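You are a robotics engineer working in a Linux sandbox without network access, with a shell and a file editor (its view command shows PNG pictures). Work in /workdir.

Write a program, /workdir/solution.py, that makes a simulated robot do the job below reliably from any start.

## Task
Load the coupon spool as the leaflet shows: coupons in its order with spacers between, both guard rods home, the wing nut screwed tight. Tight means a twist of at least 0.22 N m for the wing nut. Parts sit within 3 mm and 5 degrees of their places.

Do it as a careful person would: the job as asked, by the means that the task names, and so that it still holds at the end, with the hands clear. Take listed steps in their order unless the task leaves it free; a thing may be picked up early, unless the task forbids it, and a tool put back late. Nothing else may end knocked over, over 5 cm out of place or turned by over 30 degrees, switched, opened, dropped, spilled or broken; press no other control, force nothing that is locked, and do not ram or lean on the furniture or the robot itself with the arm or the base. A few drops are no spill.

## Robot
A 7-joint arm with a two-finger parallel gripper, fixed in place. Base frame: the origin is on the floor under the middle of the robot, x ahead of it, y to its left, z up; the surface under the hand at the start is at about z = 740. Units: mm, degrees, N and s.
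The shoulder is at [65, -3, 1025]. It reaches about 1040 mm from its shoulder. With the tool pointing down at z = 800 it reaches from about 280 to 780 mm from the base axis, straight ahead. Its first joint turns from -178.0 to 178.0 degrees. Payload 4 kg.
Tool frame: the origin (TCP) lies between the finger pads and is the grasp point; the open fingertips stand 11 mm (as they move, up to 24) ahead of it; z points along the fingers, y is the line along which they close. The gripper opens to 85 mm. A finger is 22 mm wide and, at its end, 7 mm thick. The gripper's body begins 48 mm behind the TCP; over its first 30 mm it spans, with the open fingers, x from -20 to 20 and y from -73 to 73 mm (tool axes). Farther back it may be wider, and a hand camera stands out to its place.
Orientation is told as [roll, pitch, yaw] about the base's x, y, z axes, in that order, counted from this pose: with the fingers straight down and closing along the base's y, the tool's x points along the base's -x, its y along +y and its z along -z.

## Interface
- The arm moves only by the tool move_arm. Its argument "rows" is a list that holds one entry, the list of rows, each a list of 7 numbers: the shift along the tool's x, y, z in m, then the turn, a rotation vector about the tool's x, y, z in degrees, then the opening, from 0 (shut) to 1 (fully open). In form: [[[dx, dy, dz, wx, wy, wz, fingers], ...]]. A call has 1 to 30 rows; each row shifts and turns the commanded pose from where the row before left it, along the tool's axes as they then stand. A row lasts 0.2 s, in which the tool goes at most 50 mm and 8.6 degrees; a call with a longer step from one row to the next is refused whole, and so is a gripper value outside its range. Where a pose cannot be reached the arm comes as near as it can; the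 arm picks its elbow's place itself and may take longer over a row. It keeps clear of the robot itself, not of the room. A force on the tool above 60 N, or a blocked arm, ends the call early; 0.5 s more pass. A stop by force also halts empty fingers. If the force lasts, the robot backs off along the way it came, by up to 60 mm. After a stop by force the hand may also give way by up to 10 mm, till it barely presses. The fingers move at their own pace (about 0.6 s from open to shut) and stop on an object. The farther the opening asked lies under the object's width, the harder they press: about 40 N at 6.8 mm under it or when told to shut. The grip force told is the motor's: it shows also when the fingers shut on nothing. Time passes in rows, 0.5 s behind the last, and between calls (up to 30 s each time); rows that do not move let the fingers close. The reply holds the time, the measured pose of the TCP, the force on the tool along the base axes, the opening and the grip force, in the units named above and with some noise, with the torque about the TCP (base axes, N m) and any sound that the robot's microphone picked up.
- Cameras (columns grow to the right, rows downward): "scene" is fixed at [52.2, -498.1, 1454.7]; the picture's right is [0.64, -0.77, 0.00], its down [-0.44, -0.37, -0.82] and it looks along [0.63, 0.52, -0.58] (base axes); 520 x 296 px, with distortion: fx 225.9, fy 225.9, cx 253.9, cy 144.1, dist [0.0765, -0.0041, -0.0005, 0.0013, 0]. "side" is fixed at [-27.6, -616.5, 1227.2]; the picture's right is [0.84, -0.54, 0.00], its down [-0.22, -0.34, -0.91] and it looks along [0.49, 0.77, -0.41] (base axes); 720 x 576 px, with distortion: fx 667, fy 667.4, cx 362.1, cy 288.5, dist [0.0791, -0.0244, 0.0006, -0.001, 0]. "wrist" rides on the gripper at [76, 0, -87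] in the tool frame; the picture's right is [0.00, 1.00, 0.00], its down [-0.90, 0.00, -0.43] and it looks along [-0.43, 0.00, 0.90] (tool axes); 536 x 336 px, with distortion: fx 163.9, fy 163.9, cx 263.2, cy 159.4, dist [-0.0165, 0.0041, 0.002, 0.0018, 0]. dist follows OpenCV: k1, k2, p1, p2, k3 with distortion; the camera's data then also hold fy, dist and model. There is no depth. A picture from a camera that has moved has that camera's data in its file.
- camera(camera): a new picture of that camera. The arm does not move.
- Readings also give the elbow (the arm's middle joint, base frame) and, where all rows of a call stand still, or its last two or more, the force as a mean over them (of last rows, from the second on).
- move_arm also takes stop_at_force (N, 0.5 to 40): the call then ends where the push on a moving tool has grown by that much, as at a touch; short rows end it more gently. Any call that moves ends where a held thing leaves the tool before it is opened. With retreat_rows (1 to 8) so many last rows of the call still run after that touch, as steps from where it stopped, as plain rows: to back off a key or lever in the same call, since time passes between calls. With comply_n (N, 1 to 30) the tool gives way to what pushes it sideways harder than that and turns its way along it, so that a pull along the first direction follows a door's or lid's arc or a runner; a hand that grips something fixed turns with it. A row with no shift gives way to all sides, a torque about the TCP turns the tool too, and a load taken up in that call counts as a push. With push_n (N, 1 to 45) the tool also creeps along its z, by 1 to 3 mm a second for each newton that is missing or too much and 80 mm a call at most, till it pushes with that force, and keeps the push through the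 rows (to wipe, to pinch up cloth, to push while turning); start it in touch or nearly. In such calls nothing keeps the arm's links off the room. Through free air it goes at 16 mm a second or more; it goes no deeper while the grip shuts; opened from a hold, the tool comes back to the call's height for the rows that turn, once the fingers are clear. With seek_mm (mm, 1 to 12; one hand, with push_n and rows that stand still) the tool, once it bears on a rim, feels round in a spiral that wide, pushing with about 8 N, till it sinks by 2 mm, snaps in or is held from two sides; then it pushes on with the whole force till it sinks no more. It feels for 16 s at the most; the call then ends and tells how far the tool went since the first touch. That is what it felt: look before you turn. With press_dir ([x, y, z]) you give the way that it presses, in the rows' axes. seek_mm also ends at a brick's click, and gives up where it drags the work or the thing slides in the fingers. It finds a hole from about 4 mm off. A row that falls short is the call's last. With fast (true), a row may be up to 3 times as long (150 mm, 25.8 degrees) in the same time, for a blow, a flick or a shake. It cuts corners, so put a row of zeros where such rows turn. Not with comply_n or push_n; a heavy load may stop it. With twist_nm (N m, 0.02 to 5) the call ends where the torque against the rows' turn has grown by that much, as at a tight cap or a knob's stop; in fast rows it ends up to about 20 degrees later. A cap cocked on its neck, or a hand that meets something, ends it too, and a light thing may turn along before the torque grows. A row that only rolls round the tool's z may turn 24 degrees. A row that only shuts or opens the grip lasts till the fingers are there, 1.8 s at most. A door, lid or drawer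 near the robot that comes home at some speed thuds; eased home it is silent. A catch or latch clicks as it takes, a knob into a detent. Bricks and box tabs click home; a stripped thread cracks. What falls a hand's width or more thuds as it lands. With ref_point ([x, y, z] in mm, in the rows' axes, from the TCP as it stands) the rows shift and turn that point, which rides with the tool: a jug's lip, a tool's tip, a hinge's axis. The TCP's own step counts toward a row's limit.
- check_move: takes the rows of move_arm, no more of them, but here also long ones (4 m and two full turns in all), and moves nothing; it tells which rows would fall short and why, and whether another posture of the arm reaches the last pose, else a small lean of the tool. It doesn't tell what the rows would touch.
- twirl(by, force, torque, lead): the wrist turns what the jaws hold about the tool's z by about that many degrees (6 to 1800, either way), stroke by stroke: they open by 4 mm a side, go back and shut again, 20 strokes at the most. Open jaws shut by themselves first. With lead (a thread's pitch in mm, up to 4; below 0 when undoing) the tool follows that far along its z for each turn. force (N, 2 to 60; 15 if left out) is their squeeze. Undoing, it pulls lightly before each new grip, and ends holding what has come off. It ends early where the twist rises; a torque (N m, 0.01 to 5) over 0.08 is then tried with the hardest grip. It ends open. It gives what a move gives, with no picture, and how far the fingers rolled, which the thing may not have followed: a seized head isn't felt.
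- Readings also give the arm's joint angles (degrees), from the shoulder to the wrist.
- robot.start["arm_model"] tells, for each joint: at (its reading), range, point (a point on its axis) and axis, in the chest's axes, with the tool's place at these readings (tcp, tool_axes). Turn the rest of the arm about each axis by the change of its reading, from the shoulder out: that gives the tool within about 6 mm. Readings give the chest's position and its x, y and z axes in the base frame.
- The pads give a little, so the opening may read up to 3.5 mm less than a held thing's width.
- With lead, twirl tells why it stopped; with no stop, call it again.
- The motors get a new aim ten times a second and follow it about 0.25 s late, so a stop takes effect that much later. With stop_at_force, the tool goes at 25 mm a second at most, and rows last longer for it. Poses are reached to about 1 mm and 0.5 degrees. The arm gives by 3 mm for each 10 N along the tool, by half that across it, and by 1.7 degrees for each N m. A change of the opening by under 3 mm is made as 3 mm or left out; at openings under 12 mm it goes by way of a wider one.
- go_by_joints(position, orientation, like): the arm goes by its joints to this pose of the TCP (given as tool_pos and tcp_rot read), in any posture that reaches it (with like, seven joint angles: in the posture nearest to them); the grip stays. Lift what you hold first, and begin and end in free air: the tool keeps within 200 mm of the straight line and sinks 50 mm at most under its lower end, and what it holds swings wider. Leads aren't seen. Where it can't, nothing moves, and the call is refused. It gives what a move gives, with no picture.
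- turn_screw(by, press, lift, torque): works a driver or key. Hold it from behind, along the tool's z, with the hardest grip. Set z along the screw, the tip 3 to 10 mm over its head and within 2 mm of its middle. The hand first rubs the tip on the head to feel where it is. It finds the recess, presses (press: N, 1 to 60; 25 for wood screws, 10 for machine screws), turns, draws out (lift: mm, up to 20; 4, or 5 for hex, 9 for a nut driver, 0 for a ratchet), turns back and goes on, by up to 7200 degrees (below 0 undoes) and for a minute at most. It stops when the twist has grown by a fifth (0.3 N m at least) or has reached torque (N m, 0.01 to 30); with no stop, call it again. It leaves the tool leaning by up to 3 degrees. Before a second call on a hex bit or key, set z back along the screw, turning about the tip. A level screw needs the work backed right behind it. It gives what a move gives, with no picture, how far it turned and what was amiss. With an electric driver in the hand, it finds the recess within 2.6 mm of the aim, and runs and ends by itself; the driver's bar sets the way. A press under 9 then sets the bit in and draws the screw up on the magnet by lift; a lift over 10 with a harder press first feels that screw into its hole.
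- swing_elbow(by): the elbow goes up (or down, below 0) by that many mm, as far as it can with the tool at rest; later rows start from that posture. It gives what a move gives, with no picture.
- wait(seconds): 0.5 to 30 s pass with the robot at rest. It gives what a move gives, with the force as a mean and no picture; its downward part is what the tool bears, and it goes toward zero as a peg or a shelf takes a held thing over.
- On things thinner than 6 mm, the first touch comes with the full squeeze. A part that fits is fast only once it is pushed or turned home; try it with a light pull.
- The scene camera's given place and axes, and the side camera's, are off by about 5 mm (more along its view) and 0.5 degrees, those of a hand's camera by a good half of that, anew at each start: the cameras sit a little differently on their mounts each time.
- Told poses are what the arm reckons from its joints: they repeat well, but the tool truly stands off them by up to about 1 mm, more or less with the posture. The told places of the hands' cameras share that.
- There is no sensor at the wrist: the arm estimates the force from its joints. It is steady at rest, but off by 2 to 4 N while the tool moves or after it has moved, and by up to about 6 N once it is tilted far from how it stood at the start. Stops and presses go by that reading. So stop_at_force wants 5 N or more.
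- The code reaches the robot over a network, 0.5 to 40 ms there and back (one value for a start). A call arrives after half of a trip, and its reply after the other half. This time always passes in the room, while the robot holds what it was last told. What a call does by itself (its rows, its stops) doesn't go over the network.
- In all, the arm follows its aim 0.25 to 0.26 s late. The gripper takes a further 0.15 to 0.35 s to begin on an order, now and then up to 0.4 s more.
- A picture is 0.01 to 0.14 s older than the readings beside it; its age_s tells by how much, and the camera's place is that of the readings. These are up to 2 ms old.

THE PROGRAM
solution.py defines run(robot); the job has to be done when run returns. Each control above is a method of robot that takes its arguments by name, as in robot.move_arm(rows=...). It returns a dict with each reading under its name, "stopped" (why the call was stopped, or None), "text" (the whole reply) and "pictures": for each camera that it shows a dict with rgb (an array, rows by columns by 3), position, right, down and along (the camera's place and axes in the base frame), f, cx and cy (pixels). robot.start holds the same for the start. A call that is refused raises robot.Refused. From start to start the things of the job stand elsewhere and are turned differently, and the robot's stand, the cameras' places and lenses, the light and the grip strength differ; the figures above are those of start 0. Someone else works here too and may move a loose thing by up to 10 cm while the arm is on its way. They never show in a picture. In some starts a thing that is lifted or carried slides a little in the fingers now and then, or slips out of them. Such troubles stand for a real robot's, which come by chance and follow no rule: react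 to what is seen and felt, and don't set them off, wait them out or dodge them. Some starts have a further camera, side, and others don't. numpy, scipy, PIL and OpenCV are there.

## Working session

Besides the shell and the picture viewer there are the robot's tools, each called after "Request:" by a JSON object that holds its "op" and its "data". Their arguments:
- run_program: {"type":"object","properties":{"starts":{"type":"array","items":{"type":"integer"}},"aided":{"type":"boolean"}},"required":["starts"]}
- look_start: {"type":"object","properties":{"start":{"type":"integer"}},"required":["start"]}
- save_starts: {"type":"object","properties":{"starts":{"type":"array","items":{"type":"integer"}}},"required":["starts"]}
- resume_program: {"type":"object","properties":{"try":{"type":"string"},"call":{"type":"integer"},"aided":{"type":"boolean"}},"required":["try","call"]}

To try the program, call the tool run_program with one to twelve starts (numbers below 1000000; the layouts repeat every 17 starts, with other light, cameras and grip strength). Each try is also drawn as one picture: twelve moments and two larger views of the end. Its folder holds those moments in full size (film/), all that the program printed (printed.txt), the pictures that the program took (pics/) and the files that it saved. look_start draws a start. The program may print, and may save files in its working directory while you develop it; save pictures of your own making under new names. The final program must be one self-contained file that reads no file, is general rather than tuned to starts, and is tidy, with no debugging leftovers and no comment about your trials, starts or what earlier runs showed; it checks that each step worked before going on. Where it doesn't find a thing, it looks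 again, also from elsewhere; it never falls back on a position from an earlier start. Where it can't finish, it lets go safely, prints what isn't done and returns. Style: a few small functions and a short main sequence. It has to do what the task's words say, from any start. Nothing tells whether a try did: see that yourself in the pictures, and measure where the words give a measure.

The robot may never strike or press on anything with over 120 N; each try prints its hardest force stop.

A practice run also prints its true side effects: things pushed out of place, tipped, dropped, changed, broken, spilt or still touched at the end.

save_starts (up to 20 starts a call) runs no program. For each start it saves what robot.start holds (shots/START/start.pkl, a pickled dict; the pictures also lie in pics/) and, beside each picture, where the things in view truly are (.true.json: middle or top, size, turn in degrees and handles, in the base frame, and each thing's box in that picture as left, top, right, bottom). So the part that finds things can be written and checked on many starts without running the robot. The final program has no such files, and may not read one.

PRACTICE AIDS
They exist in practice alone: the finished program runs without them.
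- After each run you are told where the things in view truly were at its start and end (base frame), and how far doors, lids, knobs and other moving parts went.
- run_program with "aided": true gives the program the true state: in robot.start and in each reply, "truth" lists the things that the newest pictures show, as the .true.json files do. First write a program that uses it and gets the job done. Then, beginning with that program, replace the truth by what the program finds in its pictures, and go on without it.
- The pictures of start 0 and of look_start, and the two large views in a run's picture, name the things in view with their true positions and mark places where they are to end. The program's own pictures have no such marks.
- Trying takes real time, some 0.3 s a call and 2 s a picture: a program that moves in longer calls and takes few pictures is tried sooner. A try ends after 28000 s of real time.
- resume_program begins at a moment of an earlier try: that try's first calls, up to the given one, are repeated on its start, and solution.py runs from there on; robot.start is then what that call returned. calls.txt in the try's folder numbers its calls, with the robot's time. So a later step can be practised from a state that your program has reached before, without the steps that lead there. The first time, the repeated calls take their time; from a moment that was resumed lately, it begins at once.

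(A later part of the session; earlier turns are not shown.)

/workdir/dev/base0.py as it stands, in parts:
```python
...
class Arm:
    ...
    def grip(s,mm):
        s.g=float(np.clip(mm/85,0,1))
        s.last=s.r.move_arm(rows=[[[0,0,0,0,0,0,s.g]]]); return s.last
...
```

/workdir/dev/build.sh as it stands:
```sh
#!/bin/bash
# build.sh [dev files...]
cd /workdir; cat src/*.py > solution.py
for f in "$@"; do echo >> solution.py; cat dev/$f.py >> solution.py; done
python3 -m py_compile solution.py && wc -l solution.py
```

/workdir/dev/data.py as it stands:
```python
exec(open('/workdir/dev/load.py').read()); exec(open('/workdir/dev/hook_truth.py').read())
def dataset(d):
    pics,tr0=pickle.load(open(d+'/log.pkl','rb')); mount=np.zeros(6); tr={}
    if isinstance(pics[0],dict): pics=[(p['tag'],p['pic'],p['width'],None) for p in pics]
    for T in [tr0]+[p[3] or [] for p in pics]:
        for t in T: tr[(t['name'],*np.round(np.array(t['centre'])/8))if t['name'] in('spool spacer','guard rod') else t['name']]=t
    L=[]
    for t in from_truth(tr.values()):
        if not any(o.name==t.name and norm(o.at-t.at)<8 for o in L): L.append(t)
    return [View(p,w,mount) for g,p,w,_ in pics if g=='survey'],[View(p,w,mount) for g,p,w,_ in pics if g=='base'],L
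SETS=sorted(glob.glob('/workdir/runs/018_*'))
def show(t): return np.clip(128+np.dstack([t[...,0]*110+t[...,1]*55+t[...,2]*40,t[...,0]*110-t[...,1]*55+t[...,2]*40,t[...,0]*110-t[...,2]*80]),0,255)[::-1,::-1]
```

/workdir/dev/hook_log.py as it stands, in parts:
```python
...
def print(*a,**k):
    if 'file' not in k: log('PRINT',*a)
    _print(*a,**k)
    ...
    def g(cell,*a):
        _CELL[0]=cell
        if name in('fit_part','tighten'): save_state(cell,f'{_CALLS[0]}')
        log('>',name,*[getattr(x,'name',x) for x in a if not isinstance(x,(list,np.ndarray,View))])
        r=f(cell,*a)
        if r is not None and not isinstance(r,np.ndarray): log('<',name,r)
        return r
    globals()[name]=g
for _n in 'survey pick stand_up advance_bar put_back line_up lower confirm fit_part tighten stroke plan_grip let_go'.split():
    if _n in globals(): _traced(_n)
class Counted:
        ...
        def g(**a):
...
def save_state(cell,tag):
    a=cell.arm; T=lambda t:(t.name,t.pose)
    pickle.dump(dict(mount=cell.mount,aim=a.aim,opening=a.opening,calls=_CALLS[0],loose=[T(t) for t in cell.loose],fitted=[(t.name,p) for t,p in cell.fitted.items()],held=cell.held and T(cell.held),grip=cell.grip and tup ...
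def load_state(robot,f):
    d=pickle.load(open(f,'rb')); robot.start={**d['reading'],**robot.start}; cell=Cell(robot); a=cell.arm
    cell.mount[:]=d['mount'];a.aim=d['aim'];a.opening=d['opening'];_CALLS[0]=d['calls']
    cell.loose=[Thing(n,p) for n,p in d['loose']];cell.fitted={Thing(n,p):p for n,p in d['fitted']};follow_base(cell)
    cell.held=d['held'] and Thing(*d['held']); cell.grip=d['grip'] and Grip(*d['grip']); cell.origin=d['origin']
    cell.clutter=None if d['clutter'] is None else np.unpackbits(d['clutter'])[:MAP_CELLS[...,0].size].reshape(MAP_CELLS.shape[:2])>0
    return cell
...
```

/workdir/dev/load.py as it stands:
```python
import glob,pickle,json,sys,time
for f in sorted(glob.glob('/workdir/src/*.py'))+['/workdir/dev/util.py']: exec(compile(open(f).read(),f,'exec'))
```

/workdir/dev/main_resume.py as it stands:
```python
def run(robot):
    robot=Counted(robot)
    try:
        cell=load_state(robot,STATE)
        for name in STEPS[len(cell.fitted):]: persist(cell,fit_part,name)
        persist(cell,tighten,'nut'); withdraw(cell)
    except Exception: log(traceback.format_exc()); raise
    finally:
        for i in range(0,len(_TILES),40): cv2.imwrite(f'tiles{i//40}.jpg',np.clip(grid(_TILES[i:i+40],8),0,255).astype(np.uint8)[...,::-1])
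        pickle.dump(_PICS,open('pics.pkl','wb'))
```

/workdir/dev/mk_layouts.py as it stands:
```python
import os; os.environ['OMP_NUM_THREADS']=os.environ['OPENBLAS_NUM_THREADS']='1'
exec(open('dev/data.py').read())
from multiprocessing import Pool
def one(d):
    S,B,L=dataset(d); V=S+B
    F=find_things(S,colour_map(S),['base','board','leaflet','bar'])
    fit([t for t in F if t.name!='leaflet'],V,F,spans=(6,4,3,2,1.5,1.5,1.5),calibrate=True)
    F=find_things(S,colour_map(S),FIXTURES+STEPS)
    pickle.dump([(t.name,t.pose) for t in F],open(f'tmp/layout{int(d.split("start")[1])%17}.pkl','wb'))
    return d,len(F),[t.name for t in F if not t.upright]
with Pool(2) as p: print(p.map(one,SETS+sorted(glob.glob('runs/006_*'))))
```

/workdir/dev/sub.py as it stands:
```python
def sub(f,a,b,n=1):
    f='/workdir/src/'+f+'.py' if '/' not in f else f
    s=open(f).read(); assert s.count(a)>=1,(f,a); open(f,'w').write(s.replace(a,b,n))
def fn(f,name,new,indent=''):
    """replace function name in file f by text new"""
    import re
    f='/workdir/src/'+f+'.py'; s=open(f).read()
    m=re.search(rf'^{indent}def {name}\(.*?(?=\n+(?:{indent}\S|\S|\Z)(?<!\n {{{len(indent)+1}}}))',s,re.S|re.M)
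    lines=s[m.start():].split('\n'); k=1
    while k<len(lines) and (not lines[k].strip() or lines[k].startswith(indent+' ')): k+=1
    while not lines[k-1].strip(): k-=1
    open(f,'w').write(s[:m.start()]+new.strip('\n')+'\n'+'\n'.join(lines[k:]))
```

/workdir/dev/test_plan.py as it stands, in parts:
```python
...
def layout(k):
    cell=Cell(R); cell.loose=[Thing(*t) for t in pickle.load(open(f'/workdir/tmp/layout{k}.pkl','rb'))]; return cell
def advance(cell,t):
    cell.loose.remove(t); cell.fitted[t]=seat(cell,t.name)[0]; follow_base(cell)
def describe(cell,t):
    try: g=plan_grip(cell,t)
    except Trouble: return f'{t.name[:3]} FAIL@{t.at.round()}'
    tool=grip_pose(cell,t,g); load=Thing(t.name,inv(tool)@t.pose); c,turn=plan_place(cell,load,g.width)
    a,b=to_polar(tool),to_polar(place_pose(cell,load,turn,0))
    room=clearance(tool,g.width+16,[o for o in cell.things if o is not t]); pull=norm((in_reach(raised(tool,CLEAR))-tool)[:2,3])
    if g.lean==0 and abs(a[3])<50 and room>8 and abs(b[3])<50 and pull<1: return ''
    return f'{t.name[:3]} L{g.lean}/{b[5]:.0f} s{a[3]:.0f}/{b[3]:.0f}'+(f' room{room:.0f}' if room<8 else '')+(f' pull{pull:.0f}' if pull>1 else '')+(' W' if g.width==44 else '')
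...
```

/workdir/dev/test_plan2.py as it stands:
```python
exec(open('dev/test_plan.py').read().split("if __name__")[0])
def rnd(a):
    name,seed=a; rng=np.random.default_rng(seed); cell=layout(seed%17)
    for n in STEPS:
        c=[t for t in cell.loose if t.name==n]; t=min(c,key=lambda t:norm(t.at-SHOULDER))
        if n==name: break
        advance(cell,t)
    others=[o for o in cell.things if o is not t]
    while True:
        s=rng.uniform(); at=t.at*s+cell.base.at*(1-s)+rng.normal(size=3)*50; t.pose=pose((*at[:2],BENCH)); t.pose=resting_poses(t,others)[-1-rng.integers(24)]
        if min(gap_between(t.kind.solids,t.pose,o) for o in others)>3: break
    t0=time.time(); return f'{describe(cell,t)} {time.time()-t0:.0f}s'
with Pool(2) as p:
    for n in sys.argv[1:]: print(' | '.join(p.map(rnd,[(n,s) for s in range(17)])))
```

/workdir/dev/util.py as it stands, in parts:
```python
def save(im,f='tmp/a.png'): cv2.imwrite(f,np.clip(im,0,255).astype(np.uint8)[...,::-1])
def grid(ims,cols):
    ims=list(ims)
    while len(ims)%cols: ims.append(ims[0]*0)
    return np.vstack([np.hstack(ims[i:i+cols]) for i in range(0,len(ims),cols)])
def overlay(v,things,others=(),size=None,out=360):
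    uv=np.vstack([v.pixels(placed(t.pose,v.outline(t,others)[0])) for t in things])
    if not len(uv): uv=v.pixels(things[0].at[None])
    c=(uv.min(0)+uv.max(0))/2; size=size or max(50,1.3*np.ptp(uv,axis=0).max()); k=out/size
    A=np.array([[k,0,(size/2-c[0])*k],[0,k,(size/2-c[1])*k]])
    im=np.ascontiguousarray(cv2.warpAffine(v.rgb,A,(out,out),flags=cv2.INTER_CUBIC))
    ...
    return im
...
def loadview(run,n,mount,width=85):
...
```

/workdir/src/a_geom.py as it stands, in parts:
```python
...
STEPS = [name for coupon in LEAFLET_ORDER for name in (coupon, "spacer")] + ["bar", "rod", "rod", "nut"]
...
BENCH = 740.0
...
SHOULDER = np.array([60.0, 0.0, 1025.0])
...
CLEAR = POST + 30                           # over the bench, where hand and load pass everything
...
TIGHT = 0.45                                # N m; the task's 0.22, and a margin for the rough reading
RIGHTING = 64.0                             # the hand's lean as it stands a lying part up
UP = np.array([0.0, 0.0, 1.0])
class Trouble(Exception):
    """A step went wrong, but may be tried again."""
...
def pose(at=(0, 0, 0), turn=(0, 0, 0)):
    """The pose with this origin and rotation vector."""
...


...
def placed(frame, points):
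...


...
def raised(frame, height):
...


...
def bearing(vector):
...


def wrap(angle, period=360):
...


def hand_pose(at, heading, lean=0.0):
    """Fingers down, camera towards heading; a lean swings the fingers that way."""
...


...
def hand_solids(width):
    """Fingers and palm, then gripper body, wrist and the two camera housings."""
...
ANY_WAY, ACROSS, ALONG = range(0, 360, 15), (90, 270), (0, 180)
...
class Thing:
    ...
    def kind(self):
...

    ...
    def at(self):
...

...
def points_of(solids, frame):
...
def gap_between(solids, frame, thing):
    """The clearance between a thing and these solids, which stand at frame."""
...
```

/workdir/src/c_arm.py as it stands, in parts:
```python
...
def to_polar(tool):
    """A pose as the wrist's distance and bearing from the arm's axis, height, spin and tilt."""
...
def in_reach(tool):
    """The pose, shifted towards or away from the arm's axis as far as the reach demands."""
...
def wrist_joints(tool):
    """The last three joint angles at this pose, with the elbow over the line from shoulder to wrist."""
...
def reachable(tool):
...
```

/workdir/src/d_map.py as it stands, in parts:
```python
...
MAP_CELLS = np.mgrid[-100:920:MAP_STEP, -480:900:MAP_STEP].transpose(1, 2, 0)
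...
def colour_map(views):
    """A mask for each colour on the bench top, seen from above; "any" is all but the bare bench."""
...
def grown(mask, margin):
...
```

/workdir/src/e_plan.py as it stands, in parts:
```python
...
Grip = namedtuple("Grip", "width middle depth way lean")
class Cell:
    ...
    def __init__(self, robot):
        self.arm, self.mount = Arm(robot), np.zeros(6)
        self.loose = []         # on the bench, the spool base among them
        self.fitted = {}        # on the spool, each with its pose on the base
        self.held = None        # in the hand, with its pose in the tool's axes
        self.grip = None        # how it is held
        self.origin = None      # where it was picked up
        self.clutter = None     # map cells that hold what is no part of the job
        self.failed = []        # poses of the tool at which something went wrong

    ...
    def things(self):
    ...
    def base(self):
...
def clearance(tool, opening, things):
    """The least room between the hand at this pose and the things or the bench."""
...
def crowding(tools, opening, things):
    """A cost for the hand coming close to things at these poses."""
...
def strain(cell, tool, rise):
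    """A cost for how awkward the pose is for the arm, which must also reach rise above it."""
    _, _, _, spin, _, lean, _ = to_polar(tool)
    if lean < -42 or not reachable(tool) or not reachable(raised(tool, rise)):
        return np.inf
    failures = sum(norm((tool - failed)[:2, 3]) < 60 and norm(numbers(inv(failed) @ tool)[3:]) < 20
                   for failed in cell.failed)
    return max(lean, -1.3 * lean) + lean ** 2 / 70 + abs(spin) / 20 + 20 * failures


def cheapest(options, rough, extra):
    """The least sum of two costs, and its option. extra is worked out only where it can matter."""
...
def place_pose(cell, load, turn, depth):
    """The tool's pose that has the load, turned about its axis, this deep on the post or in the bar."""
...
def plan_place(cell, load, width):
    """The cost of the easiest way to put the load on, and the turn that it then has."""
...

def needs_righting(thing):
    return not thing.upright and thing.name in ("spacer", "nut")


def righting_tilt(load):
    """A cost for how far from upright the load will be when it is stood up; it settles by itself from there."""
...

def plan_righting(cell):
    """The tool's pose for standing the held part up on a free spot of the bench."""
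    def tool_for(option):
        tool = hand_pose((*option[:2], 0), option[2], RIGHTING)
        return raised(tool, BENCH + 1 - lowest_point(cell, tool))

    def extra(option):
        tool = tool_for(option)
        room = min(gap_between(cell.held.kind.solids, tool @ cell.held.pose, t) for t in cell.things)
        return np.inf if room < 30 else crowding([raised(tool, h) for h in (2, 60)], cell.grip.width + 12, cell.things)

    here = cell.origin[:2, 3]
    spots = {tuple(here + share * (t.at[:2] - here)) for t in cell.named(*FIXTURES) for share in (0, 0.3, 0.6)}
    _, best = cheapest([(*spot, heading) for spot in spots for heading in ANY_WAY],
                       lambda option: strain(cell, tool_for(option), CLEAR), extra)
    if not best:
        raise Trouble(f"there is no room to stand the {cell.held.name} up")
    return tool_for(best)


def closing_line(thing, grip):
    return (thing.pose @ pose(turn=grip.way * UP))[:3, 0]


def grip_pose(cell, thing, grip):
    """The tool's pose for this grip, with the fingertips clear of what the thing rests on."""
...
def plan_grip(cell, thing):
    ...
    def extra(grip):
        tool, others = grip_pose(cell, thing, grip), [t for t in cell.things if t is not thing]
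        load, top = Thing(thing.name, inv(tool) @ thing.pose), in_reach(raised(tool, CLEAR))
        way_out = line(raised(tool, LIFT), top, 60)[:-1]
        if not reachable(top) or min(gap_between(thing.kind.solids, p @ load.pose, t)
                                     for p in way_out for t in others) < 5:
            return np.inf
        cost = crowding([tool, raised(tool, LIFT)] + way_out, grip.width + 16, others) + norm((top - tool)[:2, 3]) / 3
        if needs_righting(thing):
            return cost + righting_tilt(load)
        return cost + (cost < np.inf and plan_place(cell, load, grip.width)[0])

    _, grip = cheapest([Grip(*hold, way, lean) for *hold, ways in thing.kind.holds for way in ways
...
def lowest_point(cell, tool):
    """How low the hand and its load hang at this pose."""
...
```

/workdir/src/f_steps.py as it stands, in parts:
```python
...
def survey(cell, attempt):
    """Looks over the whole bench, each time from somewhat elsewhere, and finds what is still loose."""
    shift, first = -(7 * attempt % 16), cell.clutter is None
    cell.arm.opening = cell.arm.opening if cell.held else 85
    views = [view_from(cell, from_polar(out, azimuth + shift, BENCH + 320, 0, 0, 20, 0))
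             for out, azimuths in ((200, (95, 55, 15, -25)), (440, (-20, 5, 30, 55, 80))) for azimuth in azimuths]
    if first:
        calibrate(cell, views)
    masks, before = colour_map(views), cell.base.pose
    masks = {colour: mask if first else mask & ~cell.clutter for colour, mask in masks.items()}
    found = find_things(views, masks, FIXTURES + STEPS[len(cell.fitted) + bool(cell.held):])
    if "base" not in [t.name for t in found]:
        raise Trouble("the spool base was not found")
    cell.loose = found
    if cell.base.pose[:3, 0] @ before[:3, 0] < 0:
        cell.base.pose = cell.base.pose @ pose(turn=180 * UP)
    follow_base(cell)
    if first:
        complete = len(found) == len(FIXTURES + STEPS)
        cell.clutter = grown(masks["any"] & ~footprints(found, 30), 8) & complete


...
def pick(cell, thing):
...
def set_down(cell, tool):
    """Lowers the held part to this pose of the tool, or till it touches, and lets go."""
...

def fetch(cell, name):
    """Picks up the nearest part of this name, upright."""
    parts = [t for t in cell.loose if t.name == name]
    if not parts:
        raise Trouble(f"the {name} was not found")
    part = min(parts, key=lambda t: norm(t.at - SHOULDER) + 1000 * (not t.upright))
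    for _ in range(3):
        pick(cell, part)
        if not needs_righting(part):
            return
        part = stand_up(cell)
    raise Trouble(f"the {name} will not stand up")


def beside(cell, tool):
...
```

```bash
cd /workdir; cat runs/02[0-2]_start*/log.txt | grep -o "STOP.*" | sed 's/[0-9.]\+/N/g' | sort | uniq -c | sort -rn | cut -c1-260; cat runs/02[0-2]_start*/log.txt | grep "TEXT" | sed 's/^\[[0-9]*\]//' | sort | uniq -c | cut -c1-200
python3 - <<'E'
exec(open('/workdir/dev/sub.py').read())
sub('/workdir/dev/test_plan.py',"c,turn=plan_place(cell,load,g.width)\n","""
    if needs_righting(t):
        cell.loose.remove(t); cell.held,cell.grip,cell.origin=load,g,t.pose; cell.arm.opening=g.width-8
        try: b=plan_righting(cell); r=f'{t.name[:3]} L{g.lean} s{to_polar(tool)[3]:.0f}/{to_polar(b)[3]:.0f} j{wrist_joints(b)[:2].round().astype(int)} tilt{righting_tilt(load)/2:.0f} d{norm(b[:3,3]-t.at):.0f}'
        except Trouble: r='NOROOM'
        cell.loose.append(t); cell.held=None; return r
    c,turn=plan_place(cell,load,g.width)
""")
E
python3 dev/test_plan2.py spacer nut rod 2>&1 | tail -5
```

```text
     10 STOP stopped in row N: the force on the tool changed by as much as was asked; the commanded pose now lies on the row's line, as far along as the tool got
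      1 STOP stopped in row N: the held thing left the tool; the commanded pose is now the measured one
NOROOM 2s | spa L-24 s-24/58 j[109  53] tilt2 d191 2s | NOROOM 2s | NOROOM 1s | spa L-24 s53/113 j[59 75] tilt2 d12 2s | spa L-24 s38/-115 j[-57  75] tilt2 d90 2s | spa L-24 s-22/114 j[57 78] tilt2 d100 2s | NOROOM 1s | spa L-24 s-8/-113 j[-60  74] tilt2 d103 1s | spa L-24 s10/-106 j[-62  78] tilt2 d174 1s | NOROOM 1s | spa FAIL@[448. 391. 752.] 3s | NOROOM 3s | spa L-40 s25/-142 j[-34  96] tilt14 d298 0s | NOROOM 2s | NOROOM 2s | NOROOM 2s
nut L-16 s2/98 j[74 68] tilt10 d57 1s | nut FAIL@[573. 380. 749.] 1s | nut FAIL@[537. 102. 749.] 1s | nut FAIL@[288. 453. 749.] 0s | nut FAIL@[683. 387. 749.] 1s | nut L-24 s-109/105 j[66 72] tilt2 d109 1s | nut FAIL@[514. 119. 749.] 1s | nut FAIL@[481. 452. 749.] 0s | nut FAIL@[412. 303. 749.] 0s | nut FAIL@[646. 280. 749.] 0s | nut L-24 s-49/110 j[62 73] tilt2 d68 1s | NOROOM 1s | NOROOM 1s | nut L-24 s-121/105 j[66 72] tilt2 d157 1s | nut L-24 s95/82 j[85 63] tilt2 d198 2s | nut L-24 s64/84 j[86 64] tilt2 d100 2s | NOROOM 1s
rod FAIL@[493.  -4. 748.] 1s | rod L-40/50 s29/-93 4s | rod FAIL@[539. 100. 748.] 5s | rod FAIL@[297. 445. 748.] 1s | rod L-8/82 s3/100 pull16 1s | rod FAIL@[523. 320. 748.] 4s | rod L-40/50 s95/92 room2 5s | rod FAIL@[537. 447. 748.] 1s | rod FAIL@[442. 298. 748.] 1s | rod FAIL@[685. 180. 748.] 1s | rod FAIL@[598. 134. 748.] 4s | rod FAIL@[467. 353. 748.] 5s | rod FAIL@[510. 363. 748.] 3s | rod FAIL@[ 538. -246.  748.] 4s | rod FAIL@[598. 251. 748.] 5s | rod FAIL@[573. 508. 748.] 2s | rod FAIL@[544. 499. 748.] 3s
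```

```bash
cd /workdir; python3 - <<'E'
exec(open('/workdir/dev/sub.py').read())
sub('a_geom',"RIGHTING = 64.0                             # the hand's lean as it stands a lying part up","RIGHTING = (64.0, -32.0)                    # how far the hand can lean, either way, to stand a part up")
fn('e_plan','righting_tilt','''
def righting(load):
    """How near to upright the hand can stand the load, which settles by itself from there, and at what lean."""
    def tilt(lean):
        cosine = (hand_pose((0, 0, 0), 0, lean) @ load.pose)[2, 2]
        return np.degrees(np.arccos(min(abs(cosine) if load.kind.round else cosine, 1)))

    return min((tilt(lean) if tilt(lean) < 38 else np.inf, lean) for lean in RIGHTING)
''')
sub('e_plan','return cost + righting_tilt(load)','return cost + 2 * righting(load)[0]')
fn('e_plan','plan_righting','''
def plan_righting(cell):
    """The tool's pose for standing the held part up on a free spot of the bench."""
    def extra(option):
        tool = pose((*option[:2], 0), option[2] * UP) @ leaning
        room = min(gap_between(cell.held.kind.solids, tool @ cell.held.pose, t) for t in cell.things)
        return np.inf if room < 30 else crowding([tool, raised(tool, 60)], cell.grip.width + 12, cell.things)

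    leaning = hand_pose((0, 0, 0), 0, righting(cell.held)[1])
    leaning = raised(leaning, BENCH + 1 - lowest_point(cell, leaning))
    spots = sorted(cell.free, key=lambda spot: norm(spot - cell.base.at[:2]))[:40]
    _, best = cheapest([(*spot, heading) for spot in spots for heading in ANY_WAY],
                       lambda o: strain(cell, pose((*o[:2], 0), o[2] * UP) @ leaning, CLEAR), extra)
    if not best:
        raise Trouble(f"there is no room to stand the {cell.held.name} up")
    return pose((*best[:2], 0), best[2] * UP) @ leaning
''')
sub('e_plan','''        self.failed = [] ''','''        self.free = []          # spots of bare bench
        self.failed = [] ''')
sub('f_steps','''    cell.loose = found
''','''    cell.loose, cell.free = found, MAP_CELLS[::20, ::20][~grown(~masks["bench"], 45)[::20, ::20]]
''')
sub('/workdir/dev/mk_layouts.py',"    return d,","    m=colour_map(S); pickle.dump(MAP_CELLS[::20, ::20][~grown(~m['bench'], 45)[::20, ::20]],open(f'tmp/free{int(d.split(\"start\")[1])%17}.pkl','wb'))\n    return d,")
sub('/workdir/dev/test_plan.py',"; return cell","; cell.free=pickle.load(open(f'/workdir/tmp/free{k}.pkl','rb')); return cell")
sub('/workdir/dev/test_plan.py',"righting_tilt(load)/2","righting(load)[0]")
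sub('/workdir/dev/test_plan2.py',"for o in others)>3:","for o in others)>15:")
sub('/workdir/dev/hook_log.py',"origin=cell.origin,","origin=cell.origin,free=cell.free,")
sub('/workdir/dev/hook_log.py',"cell.origin=d['origin']","cell.origin=d['origin']; cell.free=d.get('free',[])")
E
python3 dev/mk_layouts.py >/dev/null; python3 -c "
import pickle
print([len(pickle.load(open(f'tmp/free{k}.pkl','rb'))) for k in range(17)])"; python3 dev/test_plan2.py spacer nut rod 2>&1 | tail -5
```

```text
[67, 26, 31, 45, 26, 45, 41, 44, 44, 34, 45, 47, 39, 54, 44, 47, 37]
NOROOM 4s | NOROOM 4s | NOROOM 4s | NOROOM 4s | NOROOM 4s | NOROOM 5s | NOROOM 4s | NOROOM 3s | NOROOM 4s | NOROOM 3s | NOROOM 4s | NOROOM 4s | NOROOM 5s | NOROOM 3s | NOROOM 4s | NOROOM 4s | NOROOM 5s
nut L-16 s2/35 j[129  42] tilt10 d394 3s | nut L-24 s33/-43 j[-96  38] tilt2 d540 3s | nut L-24 s85/26 j[126  29] tilt2 d570 4s | nut FAIL@[288. 453. 749.] 0s | nut FAIL@[683. 387. 749.] 1s | nut L-24 s-109/-26 j[-127   29] tilt2 d412 5s | nut L-24 s-21/24 j[125  27] tilt2 d545 3s | nut FAIL@[481. 452. 749.] 0s | nut FAIL@[412. 303. 749.] 0s | nut FAIL@[650. 304. 749.] 1s | nut L-24 s-49/29 j[124  31] tilt2 d438 5s | nut L0 s44/29 j[124  31] tilt26 d388 4s | nut L-16 s-61/-16 j[-122   17] tilt10 d354 4s | nut L-24 s-121/-32 j[-122   34] tilt2 d493 4s | nut L-24 s95/-26 j[-127   29] tilt2 d417 4s | nut L-24 s64/-26 j[-127   29] tilt2 d366 4s | nut L-8 s-149/-16 j[-122   17] tilt18 d361 3s
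rod FAIL@[493.  -4. 748.] 1s | rod L-40/50 s29/-93 4s | rod FAIL@[539. 100. 748.] 5s | rod FAIL@[297. 445. 748.] 1s | rod L-8/82 s3/100 pull16 1s | rod L-40/50 s70/-31 7s | rod L-40/50 s95/92 room2 5s | rod FAIL@[537. 447. 748.] 1s | rod FAIL@[442. 298. 748.] 1s | rod FAIL@[534. 299. 748.] 1s | rod L-32/58 s96/106 room5 6s | rod FAIL@[467. 353. 748.] 6s | rod FAIL@[510. 363. 748.] 4s | rod L-24/66 s-11/97 room7 2s | rod L-16/74 s-6/97 room2 1s | rod FAIL@[381. 365. 748.] 6s | rod L-8/82 s19/93 2s
```

```bash
cd /workdir; python3 - <<'E'
exec(open('/workdir/dev/sub.py').read())
sub('f_steps','''MAP_CELLS[::20, ::20][~grown(~masks["bench"], 45)[::20, ::20]]''','''MAP_CELLS[::24, ::24][~grown(~(masks["bench"] | masks["any"]), 70)[::24, ::24]]''')
sub('/workdir/dev/mk_layouts.py',"MAP_CELLS[::20, ::20][~grown(~m['bench'], 45)[::20, ::20]]","MAP_CELLS[::24, ::24][~grown(~(m['bench']|m['any']), 70)[::24, ::24]]")
E
python3 dev/mk_layouts.py >/dev/null; python3 -c "
import pickle
print([len(pickle.load(open(f'tmp/free{k}.pkl','rb'))) for k in range(17)])"
python3 - <<'E'
exec(open('dev/test_plan2.py').read().split('with Pool')[0].replace("t0=time.time(); return f'{describe(cell,t)} {time.time()-t0:.0f}s'","return cell,t"))
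cell,t=rnd(('spacer',1))
for L in (0,-8,-24):
  for way in (0,180):
    g=Grip(*t.kind.holds[0][:3],way,L); tool=grip_pose(cell,t,g); load=Thing(t.name,inv(tool)@t.pose)
    print(L,way,load.at,[(lean,[round(points_of(s,f)[:,2].min(),1) for s,f in ((hand_solids(35)[:1],hand_pose((0,0,0),0,lean)),(hand_solids(35),hand_pose((0,0,0),0,lean)),(load.kind.solids,hand_pose((0,0,0),0,lean)@load.pose))]) for lean in (52,58,64,-32)])
for seed in (3,4,7,8,9):
    cell,t=rnd(('nut',seed)); print(seed,t.at,'top',wrap(bearing(t.pose[:3,2])-bearing(t.at-SHOULDER)),'r',norm(t.at[:2]))
    others=[o for o in cell.things if o is not t]
    for way in ALONG:
        row=[]
        for L in range(-40,57,8):
            g=Grip(*t.kind.holds[1][:3],way,L); tool=grip_pose(cell,t,g); load=Thing(t.name,inv(tool)@t.pose)
            if righting(load)[0]<99: row.append(f'L{L} r{reachable(tool):d}{reachable(raised(tool,45)):d}{reachable(in_reach(raised(tool,CLEAR))):d} c{clearance(tool,60,others):.0f}')
        print('  ',way,row)
E
```

```text
[144, 81, 94, 112, 91, 86, 132, 115, 105, 92, 111, 122, 106, 126, 105, 106, 105]
0 0 [ 7.    0.   18.46] [(52, [np.float64(-22.8), np.float64(-22.8), np.float64(-24.1)]), (58, [np.float64(-21.5), np.float64(-21.5), np.float64(-21.9)]), (64, [np.float64(-20.0), np.float64(-22.4), np.float64(-19.5)]), (-32, [np.float64(-25.4), np.float64(-25.4), np.float64(-29.3)])]
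0 180 [-7.    0.   18.46] [(52, [np.float64(-22.8), np.float64(-22.8), np.float64(-24.1)]), (58, [np.float64(-21.5), np.float64(-21.5), np.float64(-21.9)]), (64, [np.float64(-20.0), np.float64(-22.4), np.float64(-19.5)]), (-32, [np.float64(-25.4), np.float64(-25.4), np.float64(-29.3)])]
-8 0 [ 7.14  0.   18.94] [(52, [np.float64(-22.8), np.float64(-22.8), np.float64(-24.0)]), (58, [np.float64(-21.5), np.float64(-21.5), np.float64(-21.6)]), (64, [np.float64(-20.0), np.float64(-22.4), np.float64(-18.8)]), (-32, [np.float64(-25.4), np.float64(-25.4), np.float64(-30.6)])]
-8 180 [-6.72  0.   20.89] [(52, [np.float64(-22.8), np.float64(-22.8), np.float64(-24.0)]), (58, [np.float64(-21.5), np.float64(-21.5), np.float64(-21.6)]), (64, [np.float64(-20.0), np.float64(-22.4), np.float64(-18.8)]), (-32, [np.float64(-25.4), np.float64(-25.4), np.float64(-30.6)])]
-24 0 [ 8.21 -0.   19.18] [(52, [np.float64(-22.8), np.float64(-22.8), np.float64(-21.8)]), (58, [np.float64(-21.5), np.float64(-21.5), np.float64(-18.7)]), (64, [np.float64(-20.0), np.float64(-22.4), np.float64(-15.4)]), (-32, [np.float64(-25.4), np.float64(-25.4), np.float64(-32.3)])]
-24 180 [-4.58  0.   24.87] [(52, [np.float64(-22.8), np.float64(-22.8), np.float64(-21.8)]), (58, [np.float64(-21.5), np.float64(-21.5), np.float64(-18.7)]), (64, [np.float64(-20.0), np.float64(-22.4), np.float64(-15.4)]), (-32, [np.float64(-25.4), np.float64(-25.4), np.float64(-32.3)])]
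3 [287.87 452.72 749.  ] top -168.28258218951822 r 536.4920924889263
   0 ['L24 r001 c4', 'L32 r001 c4', 'L40 r000 c3', 'L48 r000 c2', 'L56 r000 c1']
   180 ['L-40 r000 c3', 'L-32 r000 c4', 'L-24 r000 c4', 'L-16 r000 c5', 'L-8 r000 c6', 'L0 r000 c6', 'L8 r000 c8']
4 [683.2  387.22 749.  ] top -46.854678511469814 r 785.302420034305
   0 ['L24 r001 c27', 'L32 r000 c24', 'L40 r000 c21', 'L48 r000 c19', 'L56 r000 c13']
   180 ['L-40 r000 c15', 'L-32 r000 c24', 'L-24 r001 c27', 'L-16 r001 c31', 'L-8 r001 c36', 'L0 r001 c38', 'L8 r001 c20']
7 [480.65 451.99 749.  ] top -167.05668301719828 r 659.7861960579024
   0 ['L24 r011 c18', 'L32 r001 c16', 'L40 r001 c17', 'L48 r001 c14', 'L56 r000 c13']
   180 ['L-40 r001 c15', 'L-32 r000 c16', 'L-24 r000 c18', 'L-16 r000 c17', 'L-8 r000 c18', 'L0 r000 c17', 'L8 r000 c17']
8 [412.29 302.65 749.  ] top -10.665858422934974 r 511.444649000497
   0 ['L24 r000 c-17', 'L32 r000 c-19', 'L40 r000 c-20', 'L48 r000 c-20', 'L56 r000 c-21']
   180 ['L-40 r110 c-20', 'L-32 r110 c-19', 'L-24 r111 c-18', 'L-16 r111 c-11', 'L-8 r111 c-10', 'L0 r111 c-9', 'L8 r111 c-3']
9 [649.77 304.46 749.  ] top -27.3043694924543 r 717.5624580546586
   0 ['L24 r000 c-9', 'L32 r000 c-12', 'L40 r000 c-14', 'L48 r000 c-19', 'L56 r000 c-19']
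   180 ['L-40 r000 c-14', 'L-32 r000 c-12', 'L-24 r000 c-9', 'L-16 r001 c-8', 'L-8 r001 c-7', 'L0 r111 c-6', 'L8 r111 c-3']
```

```bash
cd /workdir; python3 - <<'E'
exec(open('dev/test_plan.py').read().split("if __name__")[0])
def one(k):
    cell=layout(k); out=[]
    for n in STEPS[:13]:
        c=[t for t in cell.loose if t.name==n]; t=min(c,key=lambda t:norm(t.at-SHOULDER))
        if n=='rod':
            r=Thing('rod',pose((400,0,748))@pose(turn=(0,90,0))@pose(-8*UP)); row=[]
            for L in (0,-16,-32):
                gs=[Grip(*r.kind.holds[0][:3],w,L) for w in (90,270)]
                g=min(gs,key=lambda g:abs(to_polar(grip_pose(cell,r,g))[3])); load=Thing('rod',inv(grip_pose(cell,r,g))@r.pose)
                c,turn=plan_place(cell,load,16); row.append('--' if turn is None else f's{to_polar(place_pose(cell,load,turn,100))[3]:.0f}c{clearance(place_pose(cell,load,turn,116),26,cell.things[:4]+list(cell.fitted)):.0f}')
            out.append(' '.join(row))
        advance(cell,t)
    return f'{k}: '+' | '.join(out)
with Pool(2) as p: print('\n'.join(p.map(one,range(17))))
E
```

```text
0: -- s120c9 s104c8 | -- s-113c9 s-108c8
1: s-114c10 s122c10 s-110c8 | s-110c10 s114c9 s-92c9
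2: s105c10 s90c9 s-50c8 | s109c10 s-113c10 s116c9
3: s86c3 s100c9 s-107c9 | s118c10 s-106c10 s125c9
4: s100c12 s-114c9 s-98c8 | s-100c10 s-99c9 s-81c9
5: s103c9 s102c9 s45c7 | s-91c12 s-74c9 s-70c8
6: s113c10 s112c9 s109c8 | -- s-133c9 s124c9
7: s-105c10 s94c9 s74c8 | s-86c3 s-99c9 s-97c9
8: s110c12 s80c9 s57c8 | s-105c11 s-104c9 s66c9
9: s-110c10 s117c10 s50c8 | s-77c3 s-92c9 s-88c9
10: s110c10 s96c9 s106c8 | -- s-118c10 s121c9
11: -- s115c9 s84c8 | s-107c9 s-106c9 s-71c8
12: s102c10 s86c9 s-47c8 | s-97c12 s89c9 s-57c9
13: s112c9 s99c9 s79c8 | -- s-124c9 s-109c9
14: s111c11 s97c9 s93c8 | s-104c12 s-89c9 s-100c8
15: s99c11 s83c9 s-58c8 | s-106c12 s100c9 s-70c9
16: s93c11 s-73c9 s-49c8 | s-81c10 s-62c9 s-37c9
```

```bash
cd /workdir; python3 - <<'E'
exec(open('/workdir/dev/sub.py').read())
sub('a_geom',"RIGHTING = (64.0, -32.0)                    # how far the hand can lean, either way, to stand a part up","RIGHTING = 60.0                             # the hand's lean as it stands a lying part up")
s=open('src/e_plan.py').read()
a,b=s.index('def needs_righting'),s.index('def closing_line')
open('src/e_plan.py','w').write(s[:a]+'''def righting_cost(load):
    """A cost for how far from upright the hand can stand the load; it settles by itself from there."""
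    cosine = (hand_pose((0, 0, 0), 0, RIGHTING) @ load.pose)[2, 2]
    tilt = np.degrees(np.arccos(min(abs(cosine) if load.name == "spacer" else cosine, 1)))
    return 2 * tilt if tilt < 36 and load.name != "rod" else np.inf


def plan_set_down(cell):
    """The tool's pose that stands the held part up on a free spot, or else lays it with its top outwards."""
    def tool_for(option):
        return pose((*option[:2], 0), option[2] * UP) @ leaning

    def rough(option):
        tool = tool_for(option)
        askew = wrap(bearing((tool @ load.pose)[:3, 2]) - bearing(tool[:3, 3] - SHOULDER))
        return strain(cell, tool, CLEAR) + (0 if stands else abs(askew) + abs(norm(option[:2]) - 480) / 5)

    def extra(option):
        tool = tool_for(option)
        room = min(gap_between(load.kind.solids, tool @ load.pose, t) for t in cell.things)
        return np.inf if room < 20 else (
            max(0, 70 - room) + crowding([tool, raised(tool, 60)], cell.grip.width + 12, cell.things))

    load, stands = cell.held, righting_cost(cell.held) < np.inf
    leaning = hand_pose((0, 0, 0), 0, RIGHTING if stands else cell.grip.lean)
    leaning = raised(leaning, BENCH + 2 - lowest_point(cell, leaning))
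    spots = sorted(cell.free, key=lambda spot: norm(spot - cell.base.at[:2]))[:60]
    _, best = cheapest([(*spot, heading) for spot in spots for heading in ANY_WAY], rough, extra)
    if not best:
        raise Trouble(f"there is no room to set the {load.name} down")
    return tool_for(best)


'''+s[b:])
sub('e_plan','''        if needs_righting(thing):
            return cost + 2 * righting(load)[0]
        return cost + (cost < np.inf and plan_place(cell, load, grip.width)[0])
''','''        if cost == np.inf:
            return cost
        direct = thing.upright or thing.name == "rod"
        onward = plan_place(cell, load, grip.width)[0] if direct else righting_cost(load)
        return cost + (onward if thing.upright else min(onward, 300))
''')
fn('f_steps','stand_up','''
def rearrange(cell):
    """Stands the held part up, or lays it so that it is easier to take. Returns it as it then rests."""
    tool, part = plan_set_down(cell), cell.held
    set_down(cell, tool)
    part.pose = tool @ part.pose
    if abs(part.pose[2, 2]) > 0.7:
        spot = placed(part.pose, part.kind.lying[1] * UP)
        part.pose = pose((*spot[:2], BENCH), bearing(tool[:3, 1]) * UP)
    cell.loose.append(part)
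    return part
''')
fn('f_steps','fetch','''
def fetch(cell, name):
    """Picks up the nearest part of this name so that it can go on."""
    parts = [t for t in cell.loose if t.name == name]
    if not parts:
        raise Trouble(f"the {name} was not found")
    part = min(parts, key=lambda t: norm(t.at - SHOULDER) + 1000 * (not t.upright))
    for _ in range(4):
        pick(cell, part)
        if part.upright or name == "rod" and plan_place(cell, cell.held, cell.grip.width)[0] < np.inf:
            return
        part = rearrange(cell)
    raise Trouble(f"the {name} cannot be brought upright")
''')
sub('/workdir/dev/hook_log.py',"stand_up","rearrange")
s=open('dev/test_plan.py').read()
a,b=s.index('    if needs_righting(t)'),s.index('    c,turn=plan_place')
open('dev/test_plan.py','w').write(s[:a]+'''    if not t.upright and not (t.name=='rod' and plan_place(cell,load,g.width)[0]<np.inf):
        cell.loose.remove(t); cell.held,cell.grip,cell.origin=load,g,t.pose; cell.arm.opening=g.width-8
        try: b=plan_set_down(cell); r=f'{t.name[:3]} L{g.lean} s{to_polar(tool)[3]:.0f}/{to_polar(b)[3]:.0f} j{wrist_joints(b)[:2].round().astype(int)} t{righting_cost(load)/2:.0f}'
        except Trouble: r='NOROOM'; b=None
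        cell.loose.append(t); cell.held=None
        if b is not None and righting_cost(load)==np.inf and depth<2: t.pose=b@load.pose; r+=' -> '+describe(cell,t,depth+1)
        return r
'''+s[b:])
sub('/workdir/dev/test_plan.py',"def describe(cell,t):","def describe(cell,t,depth=0):")
E
time python3 dev/test_plan2.py spacer nut rod 2>&1 | tail -5
```

```text
spa L-24 s-116/-105 j[-60  74] t6 4s | spa L-24 s-24/107 j[62 70] t6 5s | spa L-24 s93/-107 j[-62  69] t6 5s | spa L-24 s9/-68 j[-101   55] t6 4s | spa L-24 s53/-32 j[-127   35] t6 6s | spa L-24 s38/35 j[124  37] t6 6s | spa L-24 s-22/141 j[33 88] t6 4s | spa L-16 s9/-54 j[-97  45] t14 4s | spa L-24 s-8/99 j[65 70] t6 4s | spa L-24 s10/-38 j[-118   38] t6 4s | spa L-24 s-33/97 j[60 82] t6 4s | spa L-16 s-11/-83 j[-80  61] t14 3s | spa L0 s111/77 j[67 66] t30 6s | spa L-40 s25/123 j[47 94] t10 3s | spa L-24 s-52/141 j[33 88] t6 5s | spa L-24 s66/142 j[32 92] t6 5s | spa L0 s78/130 j[41 93] t30 6s
nut L-16 s2/-105 j[-60  74] t14 3s | nut L-24 s33/84 j[83 60] t6 5s | nut L-24 s85/104 j[65 68] t6 6s | nut L0 s12/155 j[ 0 29] tinf -> nut L-24 s-19/119 j[52 74] t6 5s | nut L16 s-51/-6 j[-6 15] tinf -> nut L-16 s-4/100 j[68 67] t14 4s | nut L-24 s-109/35 j[124  37] t6 2s | nut L-24 s-21/126 j[45 80] t6 3s | nut L0 s13/-159 j[ 0 32] tinf -> nut L0 s21/-110 j[-60  70] t30 4s | nut FAIL@[412. 303. 749.] 0s | nut L32 s-35/-28 j[-128   19] tinf -> nut L-16 s-17/-38 j[-118   37] t14 2s | nut L-24 s-49/85 j[106  64] t6 3s | nut L0 s44/-98 j[-64  73] t30 4s | nut L-16 s-61/100 j[67 67] t14 3s | nut L-24 s-121/123 j[48 77] t6 3s | nut L-24 s95/100 j[68 67] t6 4s | nut L-24 s64/86 j[80 61] t6 4s | nut L-8 s-149/108 j[62 70] t22 4s
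rod FAIL@[493.  -4. 748.] 1s | rod L-40/50 s29/-93 4s | rod L-16 s99/-143 j[43 14] tinf -> rod L-32/58 s22/-50 9s | rod L-8 s12/-158 j[10 17] tinf -> rod L-24/66 s15/98 4s | rod L-8/82 s3/100 pull16 1s | rod L-40/50 s70/-31 6s | rod L-40/50 s95/92 room2 5s | rod FAIL@[537. 447. 748.] 1s | rod FAIL@[442. 298. 748.] 1s | rod FAIL@[534. 299. 748.] 1s | rod L-32/58 s96/106 room5 5s | rod L-16 s-63/-123 j[69 14] tinf -> rod L0 s-135/-153 j[ 0 27] tinf -> rod L-24/66 s21/102 13s | rod L0 s-144/-159 j[ 0 32] tinf -> rod L-32/58 s15/-47 6s | rod L-24/66 s-11/97 room7 2s | rod L-16/74 s-6/97 room2 1s | rod FAIL@[381. 365. 748.] 5s | rod L-8/82 s19/93 2s
real	1m45.232s
user	3m25.656s
sys	0m0.084s
```

```bash
cd /workdir; python3 - <<'E'
exec(open('/workdir/dev/sub.py').read())
sub('e_plan','''    return max(lean, -1.3 * lean) + lean ** 2 / 70 + abs(spin) / 20 + 20 * failures''','''    swivel = max(0, abs(wrist_joints(tool)[0]) - 70)
    return max(lean, -1.3 * lean) + lean ** 2 / 70 + abs(spin) / 20 + swivel / 2 + 20 * failures''')
E
dev/build.sh hook_log
```

```text
1276 solution.py
```

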